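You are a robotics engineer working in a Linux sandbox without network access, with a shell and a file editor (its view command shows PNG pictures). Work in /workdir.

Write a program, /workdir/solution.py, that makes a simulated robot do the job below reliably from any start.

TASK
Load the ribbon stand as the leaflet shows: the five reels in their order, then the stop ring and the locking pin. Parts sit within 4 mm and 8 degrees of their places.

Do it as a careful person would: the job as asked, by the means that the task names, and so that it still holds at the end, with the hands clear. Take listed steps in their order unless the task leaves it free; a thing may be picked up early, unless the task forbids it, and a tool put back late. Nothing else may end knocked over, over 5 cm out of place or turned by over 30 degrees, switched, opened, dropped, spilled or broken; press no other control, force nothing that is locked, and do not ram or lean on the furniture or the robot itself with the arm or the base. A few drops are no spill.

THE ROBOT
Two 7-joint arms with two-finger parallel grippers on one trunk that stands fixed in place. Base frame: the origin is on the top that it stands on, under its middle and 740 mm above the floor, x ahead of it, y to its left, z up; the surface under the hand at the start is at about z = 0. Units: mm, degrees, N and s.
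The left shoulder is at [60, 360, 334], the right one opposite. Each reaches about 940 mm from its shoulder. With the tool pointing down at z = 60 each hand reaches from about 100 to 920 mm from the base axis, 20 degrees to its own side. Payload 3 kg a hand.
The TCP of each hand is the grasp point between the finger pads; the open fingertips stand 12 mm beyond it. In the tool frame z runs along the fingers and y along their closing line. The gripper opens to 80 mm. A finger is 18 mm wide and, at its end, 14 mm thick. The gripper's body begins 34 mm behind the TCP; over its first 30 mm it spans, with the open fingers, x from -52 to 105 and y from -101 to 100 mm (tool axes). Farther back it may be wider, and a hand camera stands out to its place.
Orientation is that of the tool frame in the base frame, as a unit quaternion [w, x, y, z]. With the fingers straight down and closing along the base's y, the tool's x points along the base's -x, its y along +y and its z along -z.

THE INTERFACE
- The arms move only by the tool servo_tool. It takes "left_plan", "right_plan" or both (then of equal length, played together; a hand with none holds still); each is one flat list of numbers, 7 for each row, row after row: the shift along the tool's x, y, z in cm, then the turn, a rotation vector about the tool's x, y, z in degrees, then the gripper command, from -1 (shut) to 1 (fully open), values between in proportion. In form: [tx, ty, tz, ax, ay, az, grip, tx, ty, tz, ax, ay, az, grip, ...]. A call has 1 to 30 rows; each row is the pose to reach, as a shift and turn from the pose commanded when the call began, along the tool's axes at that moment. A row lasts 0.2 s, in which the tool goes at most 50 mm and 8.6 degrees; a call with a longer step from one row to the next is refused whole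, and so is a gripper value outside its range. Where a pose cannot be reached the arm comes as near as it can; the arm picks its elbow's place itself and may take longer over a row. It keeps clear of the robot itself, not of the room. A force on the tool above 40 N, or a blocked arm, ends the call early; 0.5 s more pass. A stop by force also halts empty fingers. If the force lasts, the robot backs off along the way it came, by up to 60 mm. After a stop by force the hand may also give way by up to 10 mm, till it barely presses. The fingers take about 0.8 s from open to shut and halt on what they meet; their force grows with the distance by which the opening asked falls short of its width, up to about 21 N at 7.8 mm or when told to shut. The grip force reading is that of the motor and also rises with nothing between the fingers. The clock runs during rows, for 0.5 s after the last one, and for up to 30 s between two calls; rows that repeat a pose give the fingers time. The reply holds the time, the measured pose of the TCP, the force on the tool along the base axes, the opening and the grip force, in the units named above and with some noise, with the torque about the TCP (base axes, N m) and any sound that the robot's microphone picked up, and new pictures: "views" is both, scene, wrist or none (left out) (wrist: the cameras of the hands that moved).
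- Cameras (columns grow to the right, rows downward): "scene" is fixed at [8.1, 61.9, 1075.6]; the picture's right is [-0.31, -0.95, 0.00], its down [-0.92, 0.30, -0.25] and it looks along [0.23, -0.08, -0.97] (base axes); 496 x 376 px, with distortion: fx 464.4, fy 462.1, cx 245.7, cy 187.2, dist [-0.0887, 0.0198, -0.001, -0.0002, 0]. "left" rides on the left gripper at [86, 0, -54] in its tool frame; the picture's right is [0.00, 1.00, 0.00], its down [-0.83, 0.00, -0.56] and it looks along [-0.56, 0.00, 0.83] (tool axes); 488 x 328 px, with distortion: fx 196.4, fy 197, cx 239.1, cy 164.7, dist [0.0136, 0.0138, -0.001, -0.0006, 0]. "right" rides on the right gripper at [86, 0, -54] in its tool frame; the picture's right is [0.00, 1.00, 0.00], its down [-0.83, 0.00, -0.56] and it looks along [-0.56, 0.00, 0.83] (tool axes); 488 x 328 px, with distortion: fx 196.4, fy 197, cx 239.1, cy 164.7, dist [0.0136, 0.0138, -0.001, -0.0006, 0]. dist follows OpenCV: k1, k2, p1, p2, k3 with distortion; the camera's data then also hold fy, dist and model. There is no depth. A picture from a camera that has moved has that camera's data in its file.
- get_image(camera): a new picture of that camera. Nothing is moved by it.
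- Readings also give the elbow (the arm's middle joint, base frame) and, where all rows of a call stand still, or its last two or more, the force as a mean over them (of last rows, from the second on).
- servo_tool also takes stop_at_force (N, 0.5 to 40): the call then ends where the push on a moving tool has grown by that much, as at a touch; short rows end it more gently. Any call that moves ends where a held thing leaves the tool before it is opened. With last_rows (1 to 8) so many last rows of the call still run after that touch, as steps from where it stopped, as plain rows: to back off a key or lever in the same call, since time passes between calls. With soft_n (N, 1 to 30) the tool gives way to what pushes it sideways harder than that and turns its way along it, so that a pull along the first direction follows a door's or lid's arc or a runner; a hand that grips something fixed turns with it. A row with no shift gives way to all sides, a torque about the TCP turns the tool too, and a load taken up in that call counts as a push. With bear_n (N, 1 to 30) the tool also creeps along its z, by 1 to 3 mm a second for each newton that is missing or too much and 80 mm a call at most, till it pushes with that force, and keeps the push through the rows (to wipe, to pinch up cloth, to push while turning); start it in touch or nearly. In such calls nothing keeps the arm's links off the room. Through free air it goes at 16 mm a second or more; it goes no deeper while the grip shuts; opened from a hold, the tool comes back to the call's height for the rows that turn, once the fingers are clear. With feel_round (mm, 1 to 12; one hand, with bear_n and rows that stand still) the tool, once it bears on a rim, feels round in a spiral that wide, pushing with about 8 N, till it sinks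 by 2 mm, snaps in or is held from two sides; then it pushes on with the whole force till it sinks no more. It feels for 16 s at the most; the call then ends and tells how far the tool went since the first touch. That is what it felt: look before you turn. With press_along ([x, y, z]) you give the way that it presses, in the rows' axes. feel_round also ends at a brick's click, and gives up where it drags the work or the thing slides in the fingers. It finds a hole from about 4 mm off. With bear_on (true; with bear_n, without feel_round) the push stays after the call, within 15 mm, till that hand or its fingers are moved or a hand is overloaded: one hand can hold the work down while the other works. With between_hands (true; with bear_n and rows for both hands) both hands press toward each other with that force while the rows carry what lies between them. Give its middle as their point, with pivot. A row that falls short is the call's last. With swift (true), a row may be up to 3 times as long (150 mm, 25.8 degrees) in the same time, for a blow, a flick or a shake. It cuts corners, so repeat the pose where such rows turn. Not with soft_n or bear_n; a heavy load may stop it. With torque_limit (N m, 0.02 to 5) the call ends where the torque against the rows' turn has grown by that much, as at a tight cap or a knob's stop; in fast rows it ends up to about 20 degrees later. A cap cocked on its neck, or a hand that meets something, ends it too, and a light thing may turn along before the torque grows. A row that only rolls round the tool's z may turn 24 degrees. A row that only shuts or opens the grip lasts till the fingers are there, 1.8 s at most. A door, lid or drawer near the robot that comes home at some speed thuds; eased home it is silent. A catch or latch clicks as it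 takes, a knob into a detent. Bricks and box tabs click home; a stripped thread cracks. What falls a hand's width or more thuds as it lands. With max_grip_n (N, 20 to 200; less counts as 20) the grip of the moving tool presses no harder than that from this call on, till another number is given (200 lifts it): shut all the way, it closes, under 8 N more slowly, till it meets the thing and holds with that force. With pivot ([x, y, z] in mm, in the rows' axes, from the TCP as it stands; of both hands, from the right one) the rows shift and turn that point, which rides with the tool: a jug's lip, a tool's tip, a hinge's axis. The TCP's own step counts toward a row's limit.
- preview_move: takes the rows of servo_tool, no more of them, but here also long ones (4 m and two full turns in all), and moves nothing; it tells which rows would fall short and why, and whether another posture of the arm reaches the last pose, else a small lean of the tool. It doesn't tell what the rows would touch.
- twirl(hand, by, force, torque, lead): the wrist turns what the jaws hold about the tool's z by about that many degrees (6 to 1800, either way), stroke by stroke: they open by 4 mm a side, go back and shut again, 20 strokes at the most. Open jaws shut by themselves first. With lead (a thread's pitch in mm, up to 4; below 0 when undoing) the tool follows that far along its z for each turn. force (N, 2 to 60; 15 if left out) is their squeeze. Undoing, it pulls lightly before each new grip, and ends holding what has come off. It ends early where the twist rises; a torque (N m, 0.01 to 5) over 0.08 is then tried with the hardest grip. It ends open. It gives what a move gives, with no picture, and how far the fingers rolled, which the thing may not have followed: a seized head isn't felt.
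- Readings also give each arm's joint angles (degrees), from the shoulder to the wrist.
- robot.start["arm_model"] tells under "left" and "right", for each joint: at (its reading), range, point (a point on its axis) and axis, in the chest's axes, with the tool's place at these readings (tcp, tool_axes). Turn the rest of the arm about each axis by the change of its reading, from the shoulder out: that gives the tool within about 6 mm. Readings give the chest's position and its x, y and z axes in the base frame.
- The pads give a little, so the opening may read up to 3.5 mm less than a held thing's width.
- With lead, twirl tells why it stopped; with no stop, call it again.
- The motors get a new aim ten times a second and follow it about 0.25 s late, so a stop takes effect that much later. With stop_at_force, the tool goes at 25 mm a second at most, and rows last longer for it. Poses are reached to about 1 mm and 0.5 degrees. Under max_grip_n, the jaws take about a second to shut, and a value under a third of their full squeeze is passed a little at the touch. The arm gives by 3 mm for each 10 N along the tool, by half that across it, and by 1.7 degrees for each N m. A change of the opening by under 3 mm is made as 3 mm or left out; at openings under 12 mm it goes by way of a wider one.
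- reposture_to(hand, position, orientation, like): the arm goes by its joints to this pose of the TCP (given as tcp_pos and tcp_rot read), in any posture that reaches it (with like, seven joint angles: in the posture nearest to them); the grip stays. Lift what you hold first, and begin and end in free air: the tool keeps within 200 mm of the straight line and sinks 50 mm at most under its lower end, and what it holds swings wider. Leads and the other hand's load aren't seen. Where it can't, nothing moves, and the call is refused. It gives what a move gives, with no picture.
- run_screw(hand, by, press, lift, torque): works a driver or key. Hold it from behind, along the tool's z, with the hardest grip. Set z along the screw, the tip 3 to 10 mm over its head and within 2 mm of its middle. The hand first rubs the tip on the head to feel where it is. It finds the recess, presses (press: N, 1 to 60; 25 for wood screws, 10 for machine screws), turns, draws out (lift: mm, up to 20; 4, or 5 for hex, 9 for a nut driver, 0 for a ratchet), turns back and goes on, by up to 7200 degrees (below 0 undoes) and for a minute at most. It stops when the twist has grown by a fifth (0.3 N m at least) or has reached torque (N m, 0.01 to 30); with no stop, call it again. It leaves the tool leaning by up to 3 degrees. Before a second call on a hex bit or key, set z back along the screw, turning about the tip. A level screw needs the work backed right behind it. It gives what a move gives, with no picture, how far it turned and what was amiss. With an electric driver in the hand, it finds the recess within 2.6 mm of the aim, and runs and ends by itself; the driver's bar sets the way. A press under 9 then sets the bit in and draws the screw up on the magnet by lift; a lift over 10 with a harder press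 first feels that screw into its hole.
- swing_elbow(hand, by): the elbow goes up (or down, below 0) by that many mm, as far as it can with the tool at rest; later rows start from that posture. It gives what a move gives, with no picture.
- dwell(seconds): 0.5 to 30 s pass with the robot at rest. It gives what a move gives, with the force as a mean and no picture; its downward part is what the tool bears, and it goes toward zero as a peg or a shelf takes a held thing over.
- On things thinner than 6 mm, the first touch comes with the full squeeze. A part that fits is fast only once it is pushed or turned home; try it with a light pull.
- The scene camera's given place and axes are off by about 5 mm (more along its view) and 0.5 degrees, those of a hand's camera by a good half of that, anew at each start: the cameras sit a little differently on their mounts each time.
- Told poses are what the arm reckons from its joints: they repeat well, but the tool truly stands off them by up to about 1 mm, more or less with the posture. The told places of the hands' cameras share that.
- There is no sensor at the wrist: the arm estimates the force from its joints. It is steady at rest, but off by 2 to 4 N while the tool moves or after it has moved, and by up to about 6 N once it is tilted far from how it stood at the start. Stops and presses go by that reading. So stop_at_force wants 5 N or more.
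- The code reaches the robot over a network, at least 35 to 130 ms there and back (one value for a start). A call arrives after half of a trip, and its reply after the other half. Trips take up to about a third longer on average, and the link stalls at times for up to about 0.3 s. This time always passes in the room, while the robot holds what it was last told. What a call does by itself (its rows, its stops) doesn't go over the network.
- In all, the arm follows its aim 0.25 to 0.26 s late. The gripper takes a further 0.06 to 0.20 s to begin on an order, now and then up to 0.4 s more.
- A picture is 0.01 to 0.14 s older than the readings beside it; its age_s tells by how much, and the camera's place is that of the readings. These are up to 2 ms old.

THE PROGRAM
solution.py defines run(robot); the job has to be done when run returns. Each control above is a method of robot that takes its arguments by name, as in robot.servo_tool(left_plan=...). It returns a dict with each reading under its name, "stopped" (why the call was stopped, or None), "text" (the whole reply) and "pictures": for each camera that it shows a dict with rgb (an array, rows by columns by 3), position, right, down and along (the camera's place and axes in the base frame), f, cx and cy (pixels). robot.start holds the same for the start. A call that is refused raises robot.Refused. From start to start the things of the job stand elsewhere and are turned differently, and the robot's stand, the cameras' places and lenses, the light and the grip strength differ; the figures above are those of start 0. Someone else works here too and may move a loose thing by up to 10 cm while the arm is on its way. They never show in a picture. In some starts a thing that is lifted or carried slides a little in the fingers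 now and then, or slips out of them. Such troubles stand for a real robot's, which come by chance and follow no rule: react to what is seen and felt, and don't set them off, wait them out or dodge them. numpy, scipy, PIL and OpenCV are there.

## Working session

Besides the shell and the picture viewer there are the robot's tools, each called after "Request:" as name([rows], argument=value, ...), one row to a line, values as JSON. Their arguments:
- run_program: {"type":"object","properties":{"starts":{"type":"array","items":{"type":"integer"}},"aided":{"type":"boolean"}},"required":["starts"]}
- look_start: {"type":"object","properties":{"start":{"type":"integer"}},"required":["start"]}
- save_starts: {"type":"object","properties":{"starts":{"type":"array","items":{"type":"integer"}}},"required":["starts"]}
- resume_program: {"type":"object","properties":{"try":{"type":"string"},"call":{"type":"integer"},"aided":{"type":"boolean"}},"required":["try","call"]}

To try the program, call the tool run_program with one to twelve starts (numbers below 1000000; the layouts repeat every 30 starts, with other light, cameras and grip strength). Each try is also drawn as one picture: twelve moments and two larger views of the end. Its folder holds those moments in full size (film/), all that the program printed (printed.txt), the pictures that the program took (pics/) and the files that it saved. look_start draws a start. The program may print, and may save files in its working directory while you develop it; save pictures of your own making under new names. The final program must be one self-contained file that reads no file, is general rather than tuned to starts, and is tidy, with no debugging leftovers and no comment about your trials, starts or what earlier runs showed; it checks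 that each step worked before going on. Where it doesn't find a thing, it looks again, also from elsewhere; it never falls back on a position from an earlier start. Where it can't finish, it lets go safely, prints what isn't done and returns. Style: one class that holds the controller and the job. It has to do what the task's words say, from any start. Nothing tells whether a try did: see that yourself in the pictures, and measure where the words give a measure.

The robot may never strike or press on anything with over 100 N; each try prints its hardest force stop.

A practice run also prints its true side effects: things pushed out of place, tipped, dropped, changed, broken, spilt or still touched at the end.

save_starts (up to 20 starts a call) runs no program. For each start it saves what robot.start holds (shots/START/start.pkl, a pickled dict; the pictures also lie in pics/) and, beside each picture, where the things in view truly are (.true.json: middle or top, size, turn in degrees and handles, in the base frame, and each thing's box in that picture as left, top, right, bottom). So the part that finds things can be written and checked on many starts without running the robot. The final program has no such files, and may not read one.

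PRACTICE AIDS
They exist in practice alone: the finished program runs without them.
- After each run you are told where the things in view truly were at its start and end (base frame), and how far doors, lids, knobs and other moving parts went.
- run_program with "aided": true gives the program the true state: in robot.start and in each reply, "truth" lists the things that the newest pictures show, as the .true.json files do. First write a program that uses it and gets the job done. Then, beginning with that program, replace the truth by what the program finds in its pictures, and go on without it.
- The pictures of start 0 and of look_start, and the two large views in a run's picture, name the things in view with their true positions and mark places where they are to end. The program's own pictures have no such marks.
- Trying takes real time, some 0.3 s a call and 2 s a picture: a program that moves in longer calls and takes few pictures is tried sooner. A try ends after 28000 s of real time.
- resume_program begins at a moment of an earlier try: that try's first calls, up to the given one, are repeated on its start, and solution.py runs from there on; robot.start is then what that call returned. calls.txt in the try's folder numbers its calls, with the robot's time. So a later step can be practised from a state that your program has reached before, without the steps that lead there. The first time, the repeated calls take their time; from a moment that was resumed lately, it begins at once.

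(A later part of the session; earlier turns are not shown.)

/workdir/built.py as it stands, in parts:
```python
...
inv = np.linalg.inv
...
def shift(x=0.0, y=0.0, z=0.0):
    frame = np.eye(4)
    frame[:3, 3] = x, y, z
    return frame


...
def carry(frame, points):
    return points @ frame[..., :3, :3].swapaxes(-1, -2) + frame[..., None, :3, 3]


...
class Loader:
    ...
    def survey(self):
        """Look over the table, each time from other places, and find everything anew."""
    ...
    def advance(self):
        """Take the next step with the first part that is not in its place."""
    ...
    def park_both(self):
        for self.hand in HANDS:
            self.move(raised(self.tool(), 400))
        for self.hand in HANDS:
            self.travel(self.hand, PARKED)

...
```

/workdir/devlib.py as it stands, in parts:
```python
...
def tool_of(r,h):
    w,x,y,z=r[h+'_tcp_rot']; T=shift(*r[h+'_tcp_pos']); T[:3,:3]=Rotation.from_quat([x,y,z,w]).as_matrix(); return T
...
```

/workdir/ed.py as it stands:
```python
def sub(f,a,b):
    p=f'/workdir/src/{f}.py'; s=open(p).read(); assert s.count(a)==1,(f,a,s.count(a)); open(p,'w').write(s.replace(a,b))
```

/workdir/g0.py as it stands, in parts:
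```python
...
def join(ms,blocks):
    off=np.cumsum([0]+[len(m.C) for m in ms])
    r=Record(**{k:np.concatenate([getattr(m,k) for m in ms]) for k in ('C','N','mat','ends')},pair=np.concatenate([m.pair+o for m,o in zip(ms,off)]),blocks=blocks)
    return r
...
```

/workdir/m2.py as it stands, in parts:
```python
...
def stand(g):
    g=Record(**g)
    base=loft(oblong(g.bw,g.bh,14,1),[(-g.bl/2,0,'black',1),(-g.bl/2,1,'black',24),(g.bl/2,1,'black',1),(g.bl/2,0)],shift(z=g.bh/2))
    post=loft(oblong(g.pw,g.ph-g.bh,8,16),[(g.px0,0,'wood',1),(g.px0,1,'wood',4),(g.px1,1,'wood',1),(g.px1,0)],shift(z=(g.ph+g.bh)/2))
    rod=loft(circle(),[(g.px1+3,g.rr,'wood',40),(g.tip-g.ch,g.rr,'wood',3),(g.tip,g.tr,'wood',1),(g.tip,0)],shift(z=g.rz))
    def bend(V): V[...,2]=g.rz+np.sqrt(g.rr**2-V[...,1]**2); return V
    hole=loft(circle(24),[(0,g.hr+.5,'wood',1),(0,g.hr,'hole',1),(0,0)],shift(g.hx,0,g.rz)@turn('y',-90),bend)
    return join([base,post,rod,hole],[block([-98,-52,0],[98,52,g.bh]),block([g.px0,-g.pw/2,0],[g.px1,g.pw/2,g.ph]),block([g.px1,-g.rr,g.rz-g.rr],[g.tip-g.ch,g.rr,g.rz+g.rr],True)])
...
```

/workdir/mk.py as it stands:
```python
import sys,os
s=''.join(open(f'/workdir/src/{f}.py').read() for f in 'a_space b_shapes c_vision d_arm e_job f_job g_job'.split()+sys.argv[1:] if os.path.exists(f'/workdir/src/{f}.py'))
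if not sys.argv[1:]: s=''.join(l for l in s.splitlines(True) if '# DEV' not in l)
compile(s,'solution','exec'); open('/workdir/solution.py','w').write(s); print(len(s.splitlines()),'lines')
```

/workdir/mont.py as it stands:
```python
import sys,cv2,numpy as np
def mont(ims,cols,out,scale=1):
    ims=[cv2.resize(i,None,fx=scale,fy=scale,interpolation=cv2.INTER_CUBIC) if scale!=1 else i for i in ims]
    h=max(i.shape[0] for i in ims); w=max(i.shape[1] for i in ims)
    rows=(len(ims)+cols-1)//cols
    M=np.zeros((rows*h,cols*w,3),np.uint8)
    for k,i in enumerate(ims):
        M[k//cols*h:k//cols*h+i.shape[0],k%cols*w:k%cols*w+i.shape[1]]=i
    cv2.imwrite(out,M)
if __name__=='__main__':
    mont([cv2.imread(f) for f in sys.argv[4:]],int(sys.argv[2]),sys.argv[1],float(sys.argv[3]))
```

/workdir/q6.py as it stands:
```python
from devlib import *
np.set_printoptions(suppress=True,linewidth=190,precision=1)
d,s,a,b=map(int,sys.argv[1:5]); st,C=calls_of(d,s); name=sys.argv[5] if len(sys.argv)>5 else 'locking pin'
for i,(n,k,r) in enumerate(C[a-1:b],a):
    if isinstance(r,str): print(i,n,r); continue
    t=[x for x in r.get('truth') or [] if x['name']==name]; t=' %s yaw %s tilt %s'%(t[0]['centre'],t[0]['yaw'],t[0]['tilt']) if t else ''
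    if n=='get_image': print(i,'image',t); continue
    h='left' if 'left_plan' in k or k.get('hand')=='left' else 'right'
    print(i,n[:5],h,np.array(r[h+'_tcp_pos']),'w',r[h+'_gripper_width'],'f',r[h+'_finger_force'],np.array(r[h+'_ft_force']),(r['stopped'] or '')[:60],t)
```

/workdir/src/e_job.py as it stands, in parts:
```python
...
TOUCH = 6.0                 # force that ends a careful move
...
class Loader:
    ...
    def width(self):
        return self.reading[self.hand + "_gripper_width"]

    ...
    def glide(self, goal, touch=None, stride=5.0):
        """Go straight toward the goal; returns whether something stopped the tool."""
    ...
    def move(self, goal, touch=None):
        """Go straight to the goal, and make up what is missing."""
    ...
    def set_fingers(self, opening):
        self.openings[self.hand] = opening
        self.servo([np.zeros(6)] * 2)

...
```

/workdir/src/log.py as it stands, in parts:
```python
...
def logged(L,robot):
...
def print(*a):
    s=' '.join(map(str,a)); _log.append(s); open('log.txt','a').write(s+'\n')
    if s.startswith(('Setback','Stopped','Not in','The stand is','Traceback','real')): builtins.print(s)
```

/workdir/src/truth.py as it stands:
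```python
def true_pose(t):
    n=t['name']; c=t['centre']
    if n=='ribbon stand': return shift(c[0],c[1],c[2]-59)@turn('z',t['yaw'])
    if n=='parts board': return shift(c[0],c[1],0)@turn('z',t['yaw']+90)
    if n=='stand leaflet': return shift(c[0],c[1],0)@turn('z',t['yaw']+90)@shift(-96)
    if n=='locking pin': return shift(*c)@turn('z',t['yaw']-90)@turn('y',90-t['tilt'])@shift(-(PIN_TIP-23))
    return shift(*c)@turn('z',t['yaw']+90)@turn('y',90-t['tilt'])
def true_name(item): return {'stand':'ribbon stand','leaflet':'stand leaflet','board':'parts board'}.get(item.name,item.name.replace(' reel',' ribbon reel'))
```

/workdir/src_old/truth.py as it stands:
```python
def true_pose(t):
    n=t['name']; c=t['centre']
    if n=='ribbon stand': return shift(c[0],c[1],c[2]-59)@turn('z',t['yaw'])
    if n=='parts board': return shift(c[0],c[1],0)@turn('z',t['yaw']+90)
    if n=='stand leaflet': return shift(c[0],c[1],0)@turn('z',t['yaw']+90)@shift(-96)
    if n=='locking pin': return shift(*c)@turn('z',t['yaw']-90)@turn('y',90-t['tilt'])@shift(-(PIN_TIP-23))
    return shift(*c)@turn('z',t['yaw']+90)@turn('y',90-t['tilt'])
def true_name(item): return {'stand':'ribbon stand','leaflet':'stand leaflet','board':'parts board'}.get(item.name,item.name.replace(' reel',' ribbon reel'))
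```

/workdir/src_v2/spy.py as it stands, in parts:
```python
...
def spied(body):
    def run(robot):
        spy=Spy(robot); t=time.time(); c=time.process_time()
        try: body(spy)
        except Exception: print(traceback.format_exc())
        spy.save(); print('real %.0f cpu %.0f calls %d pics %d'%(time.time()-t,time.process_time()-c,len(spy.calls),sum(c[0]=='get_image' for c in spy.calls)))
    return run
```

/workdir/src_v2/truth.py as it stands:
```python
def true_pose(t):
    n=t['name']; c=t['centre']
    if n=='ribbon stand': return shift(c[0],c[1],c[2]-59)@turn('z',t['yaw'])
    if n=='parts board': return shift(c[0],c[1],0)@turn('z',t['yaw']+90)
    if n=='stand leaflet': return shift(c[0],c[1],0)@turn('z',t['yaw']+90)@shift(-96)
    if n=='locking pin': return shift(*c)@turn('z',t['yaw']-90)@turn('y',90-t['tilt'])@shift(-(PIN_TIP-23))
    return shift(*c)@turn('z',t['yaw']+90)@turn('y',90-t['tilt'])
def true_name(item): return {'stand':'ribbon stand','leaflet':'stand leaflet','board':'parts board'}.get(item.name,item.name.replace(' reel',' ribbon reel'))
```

```bash
cd /workdir && export OMP_NUM_THREADS=1 && python3 q6.py 23 37 158 172 "blue ribbon reel"; grep "^\[1[456]" runs/023_start37/log.txt; python3 q6.py 23 44 20 28 "red ribbon reel";  python3 q6.py 23 44 44 56 "red ribbon reel"; python3 q6.py 23 44 66 75 "red ribbon reel"; python3 q6.py 23 44 94 110 "red ribbon reel"
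```

```text
158 image  [219.0, -432.0, 39.0] yaw 178.0 tilt 90
159 servo right [ 218.4 -431.9   38. ] w 42.0 f 0.0 [ 1.4 -1.  -3.5]   [219.0, -432.0, 39.0] yaw 178.0 tilt 90
160 image  [219.0, -432.0, 39.0] yaw 178.0 tilt 90
161 servo right [ 218.6 -431.9   38. ] w 42.0 f 0.0 [ 1.4 -1.1 -3.4]   [219.0, -432.0, 39.0] yaw 178.0 tilt 90
162 servo right [ 218.6 -432.5   38.1] w 25.9 f 25.7 [ 1.  -1.6 -3.6]   [219.0, -433.0, 39.0] yaw 142.0 tilt 90
163 servo right [ 218.7 -432.6   56.2] w 25.9 f 26.4 [ 0.  -0.7 -5.6]   [219.0, -433.0, 57.0] yaw 135.0 tilt 90
164 servo right [ 260.2 -433.8   91.5] w 25.9 f 26.0 [ 0.2 -2.2 -4.8]   [261.0, -434.0, 92.0] yaw 81.0 tilt 90
165 servo right [ 260.  -433.5  175. ] w 25.9 f 25.9 [-0.7  0.1 -3.7]   [261.0, -434.0, 176.0] yaw 99.0 tilt 90
166 repos right [ 444.5 -265.6  196.9] w 25.9 f 26.0 [-0.8 -1.5 -3.9]   [445.0, -266.0, 198.0] yaw 1.0 tilt 87
167 repos right [465.2  30.6 221.1] w 25.9 f 26.2 [ 1.3 -0.2 -0.5]   [465.0, 31.0, 222.0] yaw 31.0 tilt 91
168 repos right [499.1 300.1 175.1] w 25.9 f 25.8 [ 1.5 -0.5 -1. ]   [499.0, 300.0, 176.0] yaw 45.0 tilt 89
169 servo right [499.4 300.5  90.8] w 0.0 f 20.3 [ 1.1 -1.   0.9] stopped in row 18 (right hand): the held thing left the tool  [511.0, 308.0, 28.0] yaw 43.0 tilt 90
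170 servo right [499.  300.2 175.1] w 0.0 f 20.6 [ 0.7 -0.4  0.1]   [511.0, 308.0, 28.0] yaw 43.0 tilt 90
171 repos right [562.6 151.8 409.4] w 0.0 f 20.1 [ 1.2  0.  -0.1]   [511.0, 308.0, 28.0] yaw 43.0 tilt 90
172 repos right [514.9 -18.5 582.4] w 0.0 f 20.5 [ 1.   0.  -1.1]   [511.0, 308.0, 28.0] yaw 43.0 tilt 90
[147] t249 push_home pink reel
[150] t251 pick blue reel right cost 7.4 key [270 -50] open 42 tool z [-7.6  0.4 -6.4]
[165] t295 set_down
20 servo left [ 436.4 -380.1   40. ] w 72.0 f 0.0 [-1.4 -0.5  1.7]   [438.0, -379.0, 39.0] yaw -177.0 tilt 90
21 image  [438.0, -379.0, 39.0] yaw -177.0 tilt 90
22 servo left [ 438.  -379.7   39.2] w 72.0 f 0.1 [-1.3 -0.7  0.9]   [438.0, -379.0, 39.0] yaw -177.0 tilt 90
23 servo left [ 437.9 -379.7   39.1] w 55.2 f 30.2 [-1.2 -0.7  0.9]   [438.0, -379.0, 39.0] yaw 1.0 tilt 90
24 servo left [ 438.  -379.3   56.5] w 55.2 f 29.4 [-0.7  0.   0.9]   [438.0, -378.0, 56.0] yaw 4.0 tilt 90
25 servo left [ 436.2 -368.2  112.8] w 11.3 f 0.1 [1.6 1.6 1.1] stopped in row 3 (left hand): the held thing left the tool;   [438.0, -410.0, 29.0] yaw 102.0 tilt 180
26 servo left [ 436.3 -368.   112.3] w 0.0 f 15.8 [1.2 1.8 1.1]   [438.0, -410.0, 29.0] yaw 102.0 tilt 180
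27 servo left [ 436.9 -368.   174.8] w 0.0 f 16.0 [ 0.2 -0.1  0.1]   [438.0, -410.0, 29.0] yaw 102.0 tilt 180
28 repos left [592.8  40.1 333.2] w 0.0 f 16.2 [-0.1  0.3 -2.5]   [438.0, -410.0, 29.0] yaw 102.0 tilt 180
44 servo right [ 438.2 -409.9   31.8] w 72.0 f 0.1 [ 1.2 -2.   0.2]   [438.0, -410.0, 29.0] yaw 102.0 tilt 180
45 image  [438.0, -410.0, 29.0] yaw 102.0 tilt 180
46 servo right [ 438.3 -410.    31.8] w 72.0 f 0.0 [ 1.2 -2.1  0.1]   [438.0, -410.0, 29.0] yaw 102.0 tilt 180
47 servo right [ 438.3 -410.    31.8] w 55.7 f 30.1 [ 0.9 -1.6  0.4]   [438.0, -410.0, 29.0] yaw 102.0 tilt 180
48 servo right [ 437.8 -409.9   49.7] w 55.7 f 30.3 [ 2.1 -1.4 -0.6]   [438.0, -410.0, 47.0] yaw 102.0 tilt 180
49 servo right [ 479.3 -420.6   86.1] w 55.7 f 29.8 [ 1.  -2.  -0.9]   [479.0, -421.0, 83.0] yaw 102.0 tilt 180
50 servo right [ 479.  -420.2  174.6] w 55.7 f 30.1 [ 2.8 -1.5 -0.5]   [479.0, -420.0, 172.0] yaw 102.0 tilt 180
51 repos right [ 366.8 -219.3  186.1] w 55.7 f 30.4 [ 1.5 -1.8  0.4]   [364.0, -219.0, 185.0] yaw -125.0 tilt 118
52 repos right [ 200.1 -158.2  174.8] w 55.7 f 30.0 [ 0.7 -0.7  2.7]   [200.0, -161.0, 175.0] yaw 0.0 tilt 90
53 servo right [ 199.6 -157.5   44.7] w 55.7 f 29.7 [ 0.2 -0.5  1.9]   [200.0, -161.0, 45.0] yaw 0.0 tilt 90
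54 servo right [ 199.2 -157.6   28.2] w 55.7 f 29.7 [ 0.  -0.3  3.7] stopped in row 13 (right hand): the force on the tool change  [200.0, -161.0, 28.0] yaw 0.0 tilt 90
55 servo right [ 199.7 -157.9   28.2] w 63.6 f 0.1 [-0.5 -0.7  2.5]   [197.0, -161.0, 28.0] yaw 0.0 tilt 90
56 servo right [ 199.  -129.9   61.3] w 63.6 f 0.0 [ 0.4 -0.3  2.2]   [197.0, -161.0, 28.0] yaw 0.0 tilt 90
66 servo left [ 196.9 -161.8   30.1] w 72.0 f 0.0 [2.  0.7 0.6]   [197.0, -161.0, 28.0] yaw 0.0 tilt 90
67 image  [197.0, -161.0, 28.0] yaw 0.0 tilt 90
68 servo left [ 197.1 -160.6   29.1] w 72.0 f 0.1 [2.1 1.5 0.1]   [197.0, -161.0, 28.0] yaw 0.0 tilt 90
69 servo left [ 196.6 -160.5   29. ] w 55.7 f 29.8 [2.  0.9 0. ]   [197.0, -161.0, 28.0] yaw 0.0 tilt 90
70 servo left [ 196.9 -160.5   46.9] w 55.7 f 29.9 [ 0.4  1.3 -0.4]   [197.0, -161.0, 46.0] yaw 0.0 tilt 90
71 servo left [ 208.3 -161.   100.9] w 55.9 f 0.1 [1.1 0.2 0.2]   [197.0, -149.0, 31.0] yaw -3.0 tilt 69
72 servo left [ 208.2 -161.2  107.4] w 2.9 f 0.0 [1.1 0.  0. ] stopped in row 1 (left hand): the held thing left the tool;   [196.0, -93.0, 13.0] yaw -7.0 tilt 0
73 servo left [ 207.9 -161.1  175.1] w 0.0 f 22.3 [-0.1  1.3 -0.4]   [196.0, -93.0, 13.0] yaw -7.0 tilt 0
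74 repos left [392.6 101.9 302. ] w 0.0 f 22.7 [ 0.   0.7 -0.6]   [196.0, -93.0, 13.0] yaw -7.0 tilt 0
75 repos left [329.7 330.  379.9] w 0.0 f 22.9 [-0.2 -0.5  0.3]   [196.0, -93.0, 13.0] yaw -7.0 tilt 0
94 servo left [195.1 -93.9  16.7] w 71.8 f 0.1 [ 0.7 -1.2 -2.2]   [196.0, -93.0, 13.0] yaw -7.0 tilt 0
95 image  [196.0, -93.0, 13.0] yaw -7.0 tilt 0
96 servo left [195.9 -93.4  15.8] w 71.8 f 0.1 [ 0.6 -0.7 -1.9]   [196.0, -93.0, 13.0] yaw -7.0 tilt 0
97 servo left [196.  -93.4  15.7] w 55.7 f 30.4 [ 0.7 -0.7 -2.3]   [196.0, -93.0, 13.0] yaw -7.0 tilt 0
98 servo left [195.6 -94.   33.9] w 55.7 f 29.7 [ 2.1  0.  -3.2]   [196.0, -94.0, 31.0] yaw -7.0 tilt 0
99 servo left [ 217.  -126.4   73.4] w 55.7 f 30.0 [ 0.7  0.4 -0.7]   [217.0, -126.0, 71.0] yaw -8.0 tilt 0
100 servo left [ 216.1 -126.4  174.4] w 55.7 f 29.9 [ 0.6  2.  -2.8]   [217.0, -126.0, 172.0] yaw -8.0 tilt 0
101 repos left [349.1 -61.  204.7] w 55.7 f 29.9 [ 1.3  1.  -0.3]   [349.0, -60.0, 202.0] yaw -105.0 tilt 21
102 repos left [343.5 -51.9 236.7] w 55.7 f 30.2 [-2.2  3.1 -0.7]   [345.0, -50.0, 236.0] yaw 133.0 tilt 79
103 repos left [259.7 -54.5 175.3] w 55.7 f 29.9 [-1.7  2.5 -0.1]   [262.0, -54.0, 175.0] yaw 95.0 tilt 90
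104 image  [262.0, -54.0, 175.0] yaw 95.0 tilt 90
105 servo left [261.8 -54.3  96.6] w 55.7 f 29.7 [-0.9  2.2 -2.1]   [264.0, -54.0, 96.0] yaw 95.0 tilt 90
106 image  [264.0, -54.0, 96.0] yaw 95.0 tilt 90
107 servo left [271.6 -53.2  96.2] w 55.7 f 30.0 [-0.9  2.  -1.7]   [274.0, -53.0, 96.0] yaw 95.0 tilt 90
108 servo left [309.  -50.2  96.9] w 55.7 f 30.0 [ 0.7  3.4 -2. ]   [311.0, -50.0, 96.0] yaw 95.0 tilt 90
109 servo left [308.6 -50.4  95.9] w 55.7 f 30.4 [ 1.   3.6 -1.1] stopped in row 5 (left hand): the force on the tool changed   [311.0, -50.0, 96.0] yaw 95.0 tilt 90
110 servo left [309.2 -50.6  95.9] w 63.8 f 0.0 [ 0.5  3.2 -1.2]   [311.0, -50.0, 96.0] yaw 95.0 tilt 90
```

```bash
cd /workdir && export OMP_NUM_THREADS=1 && for s in 38 47 50; do echo == $s; sed -n '/\(pick\|drag\) locking pin/,$p' runs/023_start$s/log.txt | cut -c1-200 | grep -v furn; done
```

```text
== 38
[225] t360 pick locking pin right cost 13.2 key [260 -50] open 62 tool z [-1.4 -7.5 -6.4]
   [231] loose locking pin n1 share 0.80 ratio 0.92 area 292 [0.8, 0.81, 0.81, 0.72] d[ 1.6  1.4 -0.  -0.  -0.   0.1] ERR[ 2.4 -0.6 -0.4] tilt 90.0/90
   [233] loose locking pin n2 share 0.68 ratio 0.94 area 1296 [0.68, 0.7, 0.71, 0.68] d[-0.9  0.6  0.6 -0.   0.   1. ] ERR[1.5 0.3 0.1] tilt 90.0/90
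   [235] loose locking pin n3 share 0.62 ratio 0.95 area 3743 [0.62, 0.62, 0.64, 0.64] d[-0.3  0.4  0.9  0.   0.1 -1.9] ERR[1.2 0.3 1. ] tilt 89.9/90
[240] t407 set_down
   [243] glide STOP left [ 0.   0.2 -8.9] force [-0.4  0.4  1.4]
[243] t418 release
[246] t421 pick locking pin right cost 6.6 key [45  0] open 36 tool z [ 5.  -5.  -7.1]
   [249] loose locking pin n1 share 0.82 ratio 0.74 area 284 [0.82, 0.77, 0.77, 0.73] d[-0.5  4.8 -4.9  0.  -0.1 -8. ] ERR[-0.8 -0.2 -0.4] tilt 90.0/90
Setback: there is no room for the fingers round the locking pin.
[249] t426 pick locking pin right cost 7.9 key [40  0] open 36 tool z [ 3.9 -5.1 -7.7]
   [252] loose locking pin n1 share 0.79 ratio 0.92 area 287 [0.66, 0.79, 0.65, 0.82] d[ 0.2  0.4 -0.   0.   0.   8.3] ERR[ 1.1  1.2 -0.4] tilt 90.0/90
   [254] loose locking pin n2 share 0.72 ratio 0.95 area 1232 [0.72, 0.71, 0.71, 0.7] d[-0.3 -0.8  0.  -0.  -0.  -0.6] ERR[ 0.2  0.7 -0.4] tilt 90.0/90
   [256] loose locking pin n3 share 0.70 ratio 0.96 area 3445 [0.7, 0.68, 0.7, 0.72] d[-0.  -0.2 -0.  -0.   0.  -0.4] ERR[-0.   0.5 -0.4] tilt 90.0/90
[261] t445 insert_pin right cost 1.7
   [264] held locking pin n1 share 0.87 ratio 0.79 area 2208 [0.87, 0.88] d[ 0.7 -0.1  1.4  0.   1.8 -0.2] ERR[0.1 0.5 0.1] tilt 1.3/0
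   [266] held locking pin n1 share 0.84 ratio 0.72 area 2211 [0.84, 0.85] d[ 0.1 -0.   0.3 -0.   0.3  0.2] ERR[ 0.2  1.2 -0.7] tilt 0.6/1
   [268] held locking pin n1 share 0.78 ratio 0.70 area 2091 [0.78, 0.83] d[ 0.2 -0.   0.4 -0.  -0.5  0. ] ERR[ 0.6  1.4 -0.1] tilt 0.7/2
   [270] glide STOP left [ -0.6  -0.2 -13. ] force [-1.2 -1.3 -0.7]
   [273] glide STOP left [ 0.2  0.5 -2.7] force [-0.7 -0.8  0.9]
[273] t463 release
[276] t466 push_home locking pin
   [282] rod locking pin n1 share 0.93 ratio 0.83 area 802 [0.64, 0.93] seat[-2.2 -3.7  2.1 -0.2  0.4  7.3] ERR[-2.5  0.3  2.4] tilt 7.4/7
[282] t476 clear_away
The stand is loaded.
real 509 cpu 64 calls 284 pics 57
== 47
[227] t374 drag locking pin right cost 4.2 key [180   0] open 13 tool z [ -0.   0. -10.]
   [230] loose locking pin n1 share 0.94 ratio 0.93 area 371 [0.8, 0.81, 0.94, 0.94] d[ 1.9  1.4  0.5 -0.   0.5 -1.2] ERR[-0.6  0.1  1.1] tilt 77.0/78
   [232] loose locking pin n2 share 0.94 ratio 0.90 area 1108 [0.67, 0.67, 0.94, 0.94] d[-0.1 -0.1 -0.3  0.  -1.2 -0.6] ERR[-0.6 -0.2  1.2] tilt 78.2/78
   [234] loose locking pin n3 share 0.95 ratio 0.84 area 2511 [0.6, 0.61, 0.95, 0.95] d[ 0.2  0.  -0.3  0.  -0.7  0.4] ERR[-0.5 -0.1  1. ] tilt 78.9/78
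   [236] glide STOP left [-1.  -1.  -7.8] force [0.5 0.3 2.1]
   [237] glide ok left [ 1.3  1.  -0.1] force [-2.8 -1.3  8. ]
[240] t412 pick locking pin right cost 7.2 key [30  0] open 36 tool z [ 3.   1.1 -9.5]
   [243] loose locking pin n1 share 0.48 ratio 0.43 area 353 [0.14, 0.48, 0.13, 0.45] d[  1.7  15.1  -1.7  -0.3 -11.1   3.2] ERR[ 1.1 -5.7 -0.4] tilt 90.0/90
Setback: the locking pin has moved.
[243] t419 pick locking pin right cost 3.6 key [180   0] open 35 tool z [ -0.   0. -10.]
   [246] loose locking pin n1 share 0.97 ratio 0.91 area 385 [0.97, 0.97, 0.98, 0.91] d[ 1.   5.8 -0.  -0.  -0.  -2.2] ERR[-0.1 -0.6 -0.4] tilt 90.0/90
   [249] loose locking pin n2 share 0.93 ratio 0.92 area 1372 [0.93, 0.94, 0.94, 0.8] d[-0.5  0.5  1.2 -0.  -0.  -1.8] ERR[-0.5 -0.6  0.7] tilt 90.0/90
Setback: there is no room for the fingers round the locking pin.
[251] t454 pick locking pin right cost 6.3 key [180   0] open 35 tool z [ -0.   0. -10.]
   [254] loose locking pin n1 share 0.90 ratio 0.93 area 399 [0.9, 0.9, 0.9, 0.9] d[ 0.4 -0.4 -1.2  0.   0.   0.9] ERR[-0.1 -0.6 -0.4] tilt 90.0/90
   [256] loose locking pin n2 share 0.91 ratio 0.93 area 1454 [0.91, 0.91, 0.92, 0.92] d[-0.5  0.5  1.4 -0.   0.  -0.7] ERR[-0.7 -0.5  0.9] tilt 90.0/90
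   [258] loose locking pin n3 share 0.85 ratio 0.88 area 3917 [0.85, 0.85, 0.85, 0.77] d[-0.4 -0.1  0.  -0.  -0.1  0.2] ERR[-1.  -0.7  1. ] tilt 90.1/90
[263] t502 set_down
   [267] glide STOP left [ -0.6  -0.3 -10.2] force [-0.3 -0.1  0.5]
[267] t515 release
[270] t519 pick locking pin left cost 7.9 key [40  0] open 36 tool z [ 4.6 -4.5 -7.7]
   [276] loose locking pin n1 share 0.90 ratio 0.93 area 276 [0.9, 0.9, 0.9, 0.89] d[ 2.8  0.2 -1.   0.   0.   0.1] ERR[ 1.3 -1.  -0.2] tilt 90.0/90
   [278] loose locking pin n2 share 0.84 ratio 0.96 area 1165 [0.84, 0.85, 0.86, 0.87] d[-0.7 -0.3  0.8  0.   0.  -0.1] ERR[ 0.6 -0.8  0.6] tilt 90.0/90
   [280] loose locking pin n3 share 0.82 ratio 0.93 area 3197 [0.82, 0.83, 0.84, 0.84] d[-0.1 -0.2  0.7  0.   0.  -0.1] ERR[ 0.4 -0.9  1.2] tilt 90.0/90
[285] t547 insert_pin left cost 1.9
   [288] held locking pin n1 share 0.61 ratio 0.74 area 1980 [0.61, 0.65] d[ 0.2  0.   0.2  0.   1.2 -0.3] ERR[ 0.4  0.2 -0.9] tilt 1.5/0
   [290] held locking pin n1 share 0.80 ratio 0.74 area 1966 [0.8, 0.75] d[-0.   0.  -0.   0.   0.3 -0.2] ERR[ 0.4 -0.1 -0.2] tilt 0.3/2
   [292] held locking pin n1 share 0.70 ratio 0.74 area 1973 [0.7, 0.62] d[ 0.  -0.   0.2  0.   0.2  0.1] ERR[ 0.4 -0.2 -0.8] tilt 0.6/2
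   [294] glide STOP left [-0.5 -0.  -2.7] force [ 2.3 -3.6  6.4]
[294] t561 release
[297] t564 push_home locking pin
   [303] rod locking pin n1 share 0.89 ratio 0.85 area 800 [0.89, 0.89] seat[-0.  -3.7 -0.9  0.  -0.4  7.3] ERR[-0.8  0.1  0.1] tilt 7.2/7
[303] t575 clear_away
The stand is loaded.
real 639 cpu 114 calls 305 pics 62
== 50
[223] t358 pick locking pin left cost 3.3 key [0 0] open 35 tool z [  0.   0. -10.]
   [229] loose locking pin n1 share 0.87 ratio 0.93 area 387 [0.87, 0.89, 0.88, 0.9] d[ 0.8 -2.6 -0.2 -0.   0.  -1.5] ERR[-0.8  0.7 -0.4] tilt 90.0/90
   [231] loose locking pin n2 share 0.90 ratio 0.91 area 1364 [0.9, 0.91, 0.89, 0.89] d[ 0.9  0.2  2.   0.  -0.  -0.2] ERR[-1.8  0.9  1.5] tilt 90.0/90
   [233] loose locking pin n3 share 0.86 ratio 0.83 area 3335 [0.86, 0.86, 0.86, 0.86] d[-0.4 -0.1 -1.  -0.  -0.1 -0. ] ERR[-1.4  0.8  0.6] tilt 90.1/90
[238] t395 set_down
   [241] glide STOP left [ -0.3   0.5 -11.6] force [-0.7  2.5  0.7]
[241] t408 release
[244] t412 pick locking pin right cost 6.5 key [40  0] open 36 tool z [ 4.6  4.6 -7.6]
   [250] loose locking pin n1 share 0.96 ratio 0.96 area 275 [0.96, 0.98, 0.97, 0.97] d[-0.5 -1.2 -0.1 -0.   0.2 -0.9] ERR[ 0.6  1.7 -0.4] tilt 90.0/90
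   [252] loose locking pin n2 share 0.90 ratio 0.95 area 1136 [0.9, 0.9, 0.9, 0.92] d[-0.5 -0.1  0.  -0.   0.  -0. ] ERR[ 0.2  1.3 -0.4] tilt 90.0/90
   [254] loose locking pin n3 share 0.82 ratio 0.95 area 3238 [0.82, 0.82, 0.87, 0.88] d[-0.4 -0.2  2.1  0.   0.1 -0.1] ERR[0.1 0.9 1.7] tilt 89.9/90
[259] t440 insert_pin right cost 0.4
   [263] held locking pin n1 share 0.82 ratio 0.79 area 1950 [0.68, 0.82] d[ 0.9  0.  -1.4  0.  -9.2 -0.2] ERR[2.7 1.7 0.4] tilt 9.2/0
Setback: the locking pin has slid in the fingers.
[263] t446 insert_pin right cost 0.8
   [265] held locking pin n1 share 0.82 ratio 0.78 area 1931 [0.82, 0.76] d[-0.1  0.1 -0.5  0.   0.1 -0.2] ERR[ 1.8  1.8 -0.2] tilt 0.5/9
   [267] held locking pin n1 share 0.82 ratio 0.77 area 1926 [0.82, 0.8] d[-0.1  0.1 -0.1  0.   0.1 -0.2] ERR[1.9 1.7 0. ] tilt 0.6/9
   [269] held locking pin n1 share 0.77 ratio 0.73 area 2007 [0.67, 0.77] d[ 0.8  0.   1.5 -0.   6.3 -0.1] ERR[ 2.4  2.  -1. ] tilt 5.5/8
   [271] glide STOP left [ -0.4  -0.  -13.7] force [-0.6 -0.6  0.9]
   [274] glide STOP left [ -0.4  -0.6 -12.9] force [ 0.4 -0.8  0. ]
   [277] glide STOP left [ -0.1   0.6 -13.8] force [-1.1 -0.6  1.8]
   [280] glide STOP left [-0.3  0.3 -2.3] force [-0.9 -1.2 -0.2]
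[280] t470 release
[283] t473 push_home locking pin
   [289] rod locking pin n1 share 0.88 ratio 0.87 area 737 [0.88, 0.89] seat[-0.1  3.2 -0.8 -0.  -1.1 -6.1] ERR[ 0.2 -0.9  0.2] tilt 6.4/6
[289] t483 clear_away
The stand is loaded.
real 509 cpu 49 calls 291 pics 57
```

```bash
cd /workdir && export OMP_NUM_THREADS=1 && cat > r4.py <<'E'
from devlib import *
np.set_printoptions(suppress=True,linewidth=190,precision=1)
for path in sorted(glob.glob('/workdir/runs/*')):
    if int(path.split('/')[-1][:3])<int(sys.argv[1]) or not os.path.exists(path+'/calls.pkl'): continue
    st,C=pickle.load(open(path+'/calls.pkl','rb')); T={}
    for n,k,r in C:
        if not isinstance(r,str):
            for t in r.get('truth') or []: T[t['name']]=t
    if 'locking pin' not in T or T['locking pin']['centre'][2]<100: continue
    S=inv(true_pose(T['ribbon stand']))
    loc=lambda n: carry(S,np.array([T[n]['centre']],float))[0]
    names=['red ribbon reel','gold ribbon reel','green ribbon reel','pink ribbon reel','blue ribbon reel','stop ring']
    print(path[-11:],'pin',loc('locking pin'),'tilt',T['locking pin']['tilt'],'x-err',np.array([loc(n)[0] for n in names])-[-62,-39,-16,7,30,49],[T[n]['tilt'] for n in names])
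print(T['locking pin'])
E
python3 r4.py 14
```

```text
/016_start0 pin [ 64.4  -2.1 114. ] tilt 6 x-err [-0.  -0.2  0.4  0.2 -0.   0.2] [90, 90, 90, 90, 90, 90]
/016_start1 pin [ 63.9   1.2 114. ] tilt 7 x-err [-0.4 -0.7 -0.3  0.1 -0.3 -0.2] [90, 90, 90, 90, 90, 90]
020_start32 pin [ 64.5   0.8 114. ] tilt 0 x-err [0.2 0.1 0.4 0.2 0.  0.2] [90, 90, 90, 90, 90, 90]
020_start37 pin [ 64.5   1.  114. ] tilt 0 x-err [ 0.5  0.7 -0.1  0.1  0.3  0.5] [90, 90, 90, 90, 90, 90]
020_start38 pin [ 64.6   0.2 114. ] tilt 0 x-err [0.5 0.4 0.8 0.6 0.5 0.8] [90, 90, 90, 90, 90, 90]
020_start44 pin [ 64.1  -1.5 114. ] tilt 6 x-err [-0.1 -0.  -0.   0.1  0.1  0.2] [90, 90, 90, 90, 90, 90]
020_start59 pin [ 64.2  -1.1 114. ] tilt 5 x-err [ 0.3 -0.2  0.2  0.6 -0.3  0. ] [90, 90, 90, 90, 90, 90]
021_start30 pin [ 63.8   0.5 114. ] tilt 0 x-err [-0.4 -0.4 -0.4  0.2  0.2 -0.2] [90, 90, 90, 90, 90, 90]
021_start34 pin [ 64.4  -2.  114. ] tilt 7 x-err [-0.2  0.1  0.3 -0.3 -0.  -0.2] [90, 90, 90, 90, 90, 90]
021_start36 pin [ 64.   -1.6 114. ] tilt 7 x-err [-0.6 -0.1 -0.5  0.  -0.2  0.2] [90, 90, 90, 90, 90, 90]
021_start49 pin [ 63.9   2.3 114. ] tilt 6 x-err [ 0.2  0.5 -0.1 -0.3  0.4  0.2] [90, 90, 90, 90, 90, 90]
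021_start51 pin [ 63.7   0.5 114. ] tilt 0 x-err [ 0.4  0.1 -0.3  0.1 -0.3 -0.2] [90, 90, 90, 90, 90, 90]
021_start52 pin [ 64.8   0.1 114. ] tilt 0 x-err [0.3 0.5 0.9 0.1 0.4 0.6] [90, 90, 90, 90, 90, 90]
021_start57 pin [ 63.8  -0.2 114. ] tilt 0 x-err [-0.4 -0.  -0.3  0.1 -0.3 -0.1] [90, 90, 90, 90, 90, 90]
023_start33 pin [ 64.   -1.2 114. ] tilt 0 x-err [-0.2  0.1  0.3 -0.3 -0.  -0.2] [90, 90, 90, 90, 90, 90]
023_start37 pin [ 64.9  -2.  114. ] tilt 7 x-err [0.5 0.7 0.9 0.1 0.3 0.5] [90, 90, 90, 90, 90, 90]
023_start38 pin [ 63.9  -2.2 114. ] tilt 7 x-err [ 0.2  0.  -0.2 -0.3 -0.5 -0.2] [90, 90, 90, 90, 90, 90]
023_start43 pin [ 63.2  -0.5 114. ] tilt 0 x-err [ 0.   0.1 -0.8 -0.7 -0.6 -0.6] [90, 90, 90, 90, 90, 90]
023_start44 pin [ 65.   -2.7 114. ] tilt 6 x-err [ 0.8  0.9  0.9 -0.   0.1  0.2] [90, 90, 90, 90, 90, 90]
023_start47 pin [ 63.6  -3.2 114. ] tilt 7 x-err [-0.6 -0.8 -0.6 -0.3 -0.5 -0.7] [90, 90, 90, 90, 90, 90]
023_start50 pin [ 63.9   2.2 114. ] tilt 6 x-err [ 0.5  0.  -0.2 -0.3  0.5 -0.2] [90, 90, 90, 90, 90, 90]
023_start58 pin [ 64.   -1.4 114. ] tilt 0 x-err [-0.1 -0.1 -0.  -0.   0.   0. ] [90, 90, 90, 90, 90, 90]
{'name': 'locking pin', 'centre': [264.0, -157.0, 114.0], 'size': [20.0, 20.0, 46.0], 'yaw': 7.0, 'tilt': 0, 'foot_top_z': [90.0, 137.0]}
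```

```bash
cd /workdir && export OMP_NUM_THREADS=1 && cat > r5.py <<'E'
from devlib import *
np.set_printoptions(suppress=True,linewidth=190,precision=1)
for path in sorted(glob.glob('/workdir/runs/*')):
    if int(path.split('/')[-1][:3])<int(sys.argv[1]) or not os.path.exists(path+'/calls.pkl'): continue
    st,C=pickle.load(open(path+'/calls.pkl','rb')); T={}; seq=[]
    for i,(n,k,r) in enumerate(C):
        if isinstance(r,str): continue
        for t in r.get('truth') or []: T[t['name']]=t
        if n=='servo_tool' and 'locking pin' in T:
            h='left' if 'left_plan' in k else 'right'; p=T['locking pin']
            if 108<p['centre'][2]<120 and p['tilt']<20: seq.append((i+1,h,r[h+'_gripper_width'],p['tilt'],tool_of(r,h),np.array(r[h+'_ft_force']),p['centre']))
    if not seq or T['locking pin']['centre'][2]<100: continue
    S=inv(true_pose(T['ribbon stand']))
    j=max(j for j,q in enumerate(seq) if q[2]<20 and q[2]>10)
    tool=S@seq[j][4]
    print(path[-11:],'tool y in stand',tool[:2,1],'z',tool[:3,2],'force',S[:3,:3]@seq[j][5],'tilts',[q[3] for q in seq[j:]],'z',[q[6][2] for q in seq[j:j+2]],'final',T['locking pin']['tilt'])
E
python3 r5.py 14
```

```text
/016_start0 tool y in stand [ 0.2 -1. ] z [-0.8 -0.2 -0.6] force [-1.   2.5  0.2] tilts [1, 6, 6, 6, 6, 6, 6, 6, 6, 6, 6, 6, 6, 6, 6, 6, 6, 6, 6, 6, 6, 7, 6, 6, 6] z [114.0, 114.0] final 6
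/016_start1 tool y in stand [-0. -1.] z [-0.8  0.  -0.6] force [-1.1 -1.1  0.2] tilts [1, 7, 7, 7] z [114.0, 114.0] final 7
020_start32 tool y in stand [-0. -1.] z [ 0.1 -0.  -1. ] force [-0.6 -0.4  1.8] tilts [4, 0, 0, 0, 0] z [114.0, 114.0] final 0
020_start37 tool y in stand [0.5 0.9] z [ 0.6 -0.3 -0.7] force [0.5 1.8 0.7] tilts [1, 0, 0, 0, 0] z [114.0, 114.0] final 0
020_start38 tool y in stand [-0.7 -0.7] z [-0.5  0.5 -0.7] force [-0.5 -0.5  1. ] tilts [2, 0, 0, 0, 0] z [114.0, 114.0] final 0
020_start44 tool y in stand [0.5 0.9] z [ 0.6 -0.4 -0.7] force [-1.6 -0.3 -0.4] tilts [4, 6, 6, 6, 6] z [114.0, 114.0] final 6
020_start59 tool y in stand [-0.5  0.9] z [ 0.6  0.3 -0.8] force [ 0.2 -0.5  0.3] tilts [1, 5, 5, 5, 5] z [114.0, 114.0] final 5
021_start30 tool y in stand [ 0. -1.] z [-0.8 -0.  -0.6] force [0.3 0.1 4.2] tilts [2, 0, 0, 0, 0] z [114.0, 114.0] final 0
021_start34 tool y in stand [0.5 0.9] z [ 0.6 -0.3 -0.7] force [-0.4 -1.7  0.4] tilts [1, 7, 7, 7, 7] z [114.0, 114.0] final 7
021_start36 tool y in stand [0.5 0.9] z [ 0.6 -0.3 -0.7] force [ 1.9 -1.2  2.3] tilts [2, 7, 7, 7, 7] z [114.0, 114.0] final 7
021_start49 tool y in stand [-0.7 -0.7] z [-0.5  0.5 -0.7] force [ 1.9 -0.1  1.5] tilts [2, 6, 6, 6, 6] z [114.0, 114.0] final 6
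021_start51 tool y in stand [-0. -1.] z [-0.7 -0.  -0.8] force [1.6 0.3 1.7] tilts [3, 0, 0, 0, 0] z [114.0, 114.0] final 0
021_start52 tool y in stand [-0. -1.] z [-0.7  0.  -0.7] force [ 2.2 -1.7  1.5] tilts [2, 0, 0, 0, 0] z [114.0, 114.0] final 0
021_start57 tool y in stand [-0.5  0.9] z [ 0.6  0.3 -0.7] force [-0.9  0.4 -1.1] tilts [3, 0, 0, 0, 0] z [114.0, 114.0] final 0
023_start33 tool y in stand [0.5 0.9] z [ 0.6 -0.3 -0.7] force [0.7 0.5 1.9] tilts [2, 0, 0, 0, 0] z [114.0, 114.0] final 0
023_start37 tool y in stand [ 0.7 -0.7] z [-0.5 -0.5 -0.7] force [ 0.9  2.  -1.7] tilts [2, 7, 7, 7, 7] z [114.0, 114.0] final 7
023_start38 tool y in stand [-0.5  0.9] z [ 0.6  0.4 -0.7] force [0.3 1.  0.9] tilts [2, 7, 7, 7, 7] z [114.0, 114.0] final 7
023_start43 tool y in stand [-0.3 -1. ] z [-0.8  0.2 -0.6] force [1.2 1.  1.3] tilts [1, 0, 0, 0, 0] z [114.0, 114.0] final 0
023_start44 tool y in stand [0.5 0.9] z [ 0.6 -0.3 -0.7] force [-0.3 -1.  -0.1] tilts [1, 6, 6, 6, 6] z [114.0, 114.0] final 6
023_start47 tool y in stand [-0. -1.] z [-0.7  0.  -0.7] force [ 0.6 -4.2  6.4] tilts [2, 7, 7, 7, 7] z [114.0, 114.0] final 7
023_start50 tool y in stand [-0. -1.] z [-0.8  0.  -0.6] force [-1.3 -0.8 -0.2] tilts [2, 6, 6, 6, 6] z [114.0, 114.0] final 6
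023_start58 tool y in stand [0. 1.] z [ 0.3 -0.  -1. ] force [ 0.7 -1.   1.5] tilts [2, 0, 0, 0, 0] z [114.0, 114.0] final 0
```

```bash
cd /workdir && cat > src/x5.py <<'E'


def body(robot):
    L=logged(Loader(robot),robot); L.park_both(); L.survey()
    for p in L.parts[:-1]: p.home=True
    rel=L.release; got={}
    def fake():
        if L.pin.on_rod: got['tool']=L.tool(); raise StopIteration
        rel()
    L.release=fake
    try:
        for _ in range(12):
            try: L.advance()
            except RuntimeError as e: L.setbacks+=1; print('Setback',e)
    except StopIteration: pass
    T=got['tool']; w=L.load.width; L.load=None; rng=np.random.default_rng(1); out={}
    S=inv(L.stand.pose); builtins.print('tool y',(S@T)[:2,1],'z',(S@T)[:3,2])
    def tilt(): return robot.truth['locking pin']['tilt']
    for k in range(36):
        v=k%3; a=tilt(); b=-1
        if v==2: L.move(shift(z=1.0)@L.tool())
        if v: L.set_fingers(w+3); b=tilt()
        ww=L.width()
        L.set_fingers(w+10); out.setdefault(v,[]).append('%d>%d>%d'%(a,b,tilt()))
        L.move(T); L.set_fingers(0.); L.move(shift(z=5)@T)
        if L.width()<10: builtins.print('lost'); break
        off=rng.uniform(-.8,.8,2); L.glide(shift(off[0],off[1],-4)@T,TOUCH,stride=1)
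    for v in out: builtins.print(v,' '.join(out[v]))
    builtins.print(ww,w)
    L.set_fingers(w+10); L.move(T@shift(z=-30))
run=spied(body)
E
python3 mk.py truth spy log x5
```

```text
1564 lines
```

Request:
run_program(starts=[32,56,35], aided=true)

```text
start 32: the program ran to its end; ended at 335 s after 262 calls; force stops 0; side effects: none; picture: runs/024_start32/film.png
truly, at the start (base frame, mm): ribbon stand middle [332.0, -66.0, 59.0], turned 28.0 degrees; red ribbon reel middle [435.0, -343.0, 39.0], turned -177.0 degrees; gold ribbon reel middle [302.0, 112.0, 39.0], turned 174.0 degrees; green ribbon reel middle [345.0, -258.0, 39.0], turned -177.0 degrees; pink ribbon reel middle [402.0, 191.0, 39.0], turned 174.0 degrees; blue ribbon reel middle [265.0, -352.0, 39.0], turned -177.0 degrees; stop ring middle [218.0, 121.0, 30.0], turned 174.0 degrees; locking pin middle [258.0, 207.0, 28.0], turned -96.0 degrees; stand leaflet middle [609.0, -78.0, 133.0], turned -89.0 degrees; parts board middle [348.0, -303.0, 8.0], turned -87.0 degrees
truly, at the end (base frame, mm): ribbon stand middle [332.0, -66.0, 59.0], turned 28.0 degrees; red ribbon reel middle [435.0, -343.0, 39.0], turned -177.0 degrees; gold ribbon reel middle [302.0, 112.0, 39.0], turned 173.0 degrees; green ribbon reel middle [345.0, -258.0, 39.0], turned -177.0 degrees; pink ribbon reel middle [402.0, 191.0, 39.0], turned 14.0 degrees; blue ribbon reel middle [265.0, -352.0, 39.0], turned -177.0 degrees; stop ring middle [218.0, 121.0, 30.0], turned 174.0 degrees; locking pin middle [387.0, -35.0, 114.0], turned -17.0 degrees; stand leaflet middle [609.0, -78.0, 133.0], turned -89.0 degrees; parts board middle [313.0, 161.0, 8.0], turned -96.0 degrees;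 parts board middle [348.0, -303.0, 8.0], turned -87.0 degrees
tool y [ 0. -1.] z [ 0. -0. -1.]
0 1>-1>0 1>-1>0 0>-1>6 1>-1>6 1>-1>0 0>-1>6 0>-1>6 2>-1>4 0>-1>0 0>-1>6 1>-1>0 1>-1>6
1 0>0>0 0>1>0 0>0>0 0>0>0 1>0>0 1>0>0 1>4>6 0>0>0 0>0>0 1>0>0 0>0>0 1>0>0
2 0>2>6 1>0>0 0>0>0 0>2>6 1>0>0 0>2>6 1>0>0 0>0>0 0>4>6 0>3>6 2>0>0 1>3>6
21.9 18.9
real 244 cpu 18 calls 262 pics 10

start 56: the program ran to its end; ended at 343 s after 256 calls; force stops 0; side effects: none; picture: runs/024_start56/film.png
truly, at the start (base frame, mm): ribbon stand middle [285.0, -69.0, 59.0], turned 7.0 degrees; red ribbon reel middle [438.0, -363.0, 39.0], turned 178.0 degrees; gold ribbon reel middle [318.0, 115.0, 39.0], turned 180.0 degrees; green ribbon reel middle [356.0, -270.0, 39.0], turned 178.0 degrees; pink ribbon reel middle [408.0, 204.0, 39.0], turned 180.0 degrees; blue ribbon reel middle [268.0, -357.0, 39.0], turned 178.0 degrees; stop ring middle [233.0, 115.0, 30.0], turned 180.0 degrees; locking pin middle [291.0, 410.0, 10.0], turned 175.0 degrees; stand leaflet middle [615.0, -80.0, 133.0], turned -90.0 degrees; parts board middle [323.0, 165.0, 8.0], turned -90.0 degrees
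truly, at the end (base frame, mm): ribbon stand middle [285.0, -69.0, 59.0], turned 7.0 degrees; red ribbon reel middle [438.0, -363.0, 39.0], turned 178.0 degrees; gold ribbon reel middle [318.0, 115.0, 39.0], turned 180.0 degrees; green ribbon reel middle [356.0, -270.0, 39.0], turned 178.0 degrees; pink ribbon reel middle [408.0, 204.0, 39.0], turned 180.0 degrees; blue ribbon reel middle [268.0, -357.0, 39.0], turned 178.0 degrees; stop ring middle [233.0, 115.0, 30.0], turned 180.0 degrees; locking pin middle [349.0, -64.0, 114.0], turned 98.0 degrees; stand leaflet middle [616.0, -80.0, 133.0], turned -90.0 degrees; parts board middle [323.0, 165.0, 8.0], turned -90.0 degrees; parts board middle [354.0, -315.0, 8.0], turned -92.0 degrees
tool y [ 0. -1.] z [-0.8 -0.  -0.6]
0 2>-1>0 1>-1>7 0>-1>0 1>-1>7 0>-1>7 1>-1>0 1>-1>7 1>-1>5 1>-1>0 0>-1>0 1>-1>0 0>-1>7
1 0>0>0 1>2>7 0>0>0 2>0>0 2>0>0 2>0>0 0>0>0 0>2>7 0>0>0 1>0>0 0>0>0 0>0>0
2 0>1>0 0>0>0 1>2>7 0>0>0 0>2>7 0>2>7 1>2>7 1>1>0 0>0>0 1>1>0 1>0>0 0>0>0
21.9 18.6
real 248 cpu 17 calls 256 pics 10

start 35: the program ran to its end; ended at 337 s after 256 calls; force stops 0; side effects: none; picture: runs/024_start35/film.png
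truly, at the start (base frame, mm): ribbon stand middle [323.0, -86.0, 59.0], turned 158.0 degrees; red ribbon reel middle [428.0, -372.0, 39.0], turned -173.0 degrees; gold ribbon reel middle [324.0, 113.0, 39.0], turned -165.0 degrees; green ribbon reel middle [332.0, -294.0, 39.0], turned -173.0 degrees; pink ribbon reel middle [388.0, 223.0, 39.0], turned -165.0 degrees; blue ribbon reel middle [259.0, -394.0, 39.0], turned -173.0 degrees; stop ring middle [242.0, 91.0, 30.0], turned -165.0 degrees; locking pin middle [425.0, -33.0, 10.0], turned -160.0 degrees; stand leaflet middle [615.0, -80.0, 133.0], turned -90.0 degrees; parts board middle [316.0, 162.0, 8.0], turned -75.0 degrees; parts board middle [338.0, -338.0, 8.0], turned -83.0 degrees
truly, at the end (base frame, mm): ribbon stand middle [323.0, -86.0, 59.0], turned 158.0 degrees; red ribbon reel middle [428.0, -372.0, 39.0], turned -173.0 degrees; gold ribbon reel middle [324.0, 113.0, 39.0], turned -165.0 degrees; green ribbon reel middle [332.0, -294.0, 39.0], turned -173.0 degrees; pink ribbon reel middle [388.0, 223.0, 39.0], turned -165.0 degrees; blue ribbon reel middle [259.0, -394.0, 39.0], turned -173.0 degrees; stop ring middle [242.0, 91.0, 30.0], turned -165.0 degrees; locking pin middle [264.0, -62.0, 114.0], turned -145.0 degrees; parts board middle [316.0, 162.0, 8.0], turned -75.0 degrees; parts board middle [338.0, -338.0, 8.0], turned -83.0 degrees; stand leaflet middle [615.0, -80.0, 133.0], turned -90.0 degrees
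tool y [-0.5  0.9] z [ 0.6  0.3 -0.7]
0 2>-1>0 0>-1>0 2>-1>2 1>-1>0 1>-1>6 1>-1>0 0>-1>0 1>-1>6 0>-1>0 1>-1>7 0>-1>7 0>-1>0
1 0>0>0 1>0>0 1>0>0 1>0>0 2>0>0 0>0>0 1>0>0 1>0>0 0>0>0 2>0>0 1>1>0 1>2>7
2 0>0>0 0>3>6 1>0>0 1>0>0 1>0>0 0>0>0 0>0>0 1>0>0 0>2>7 0>0>0 0>0>0 2>0>0
21.9 18.9
real 244 cpu 18 calls 256 pics 10
```

```bash
cd /workdir && python3 - <<'E'
from ed import sub
sub('g_job',"""        self.set_fingers(min(80.0, width + 8))
""","""        for slack in (3, 8):        # barely open, the fingers steady it while it settles
            self.set_fingers(min(80.0, width + slack))
""")
E
python3 mk.py truth spy log
```

```text
1534 lines
```

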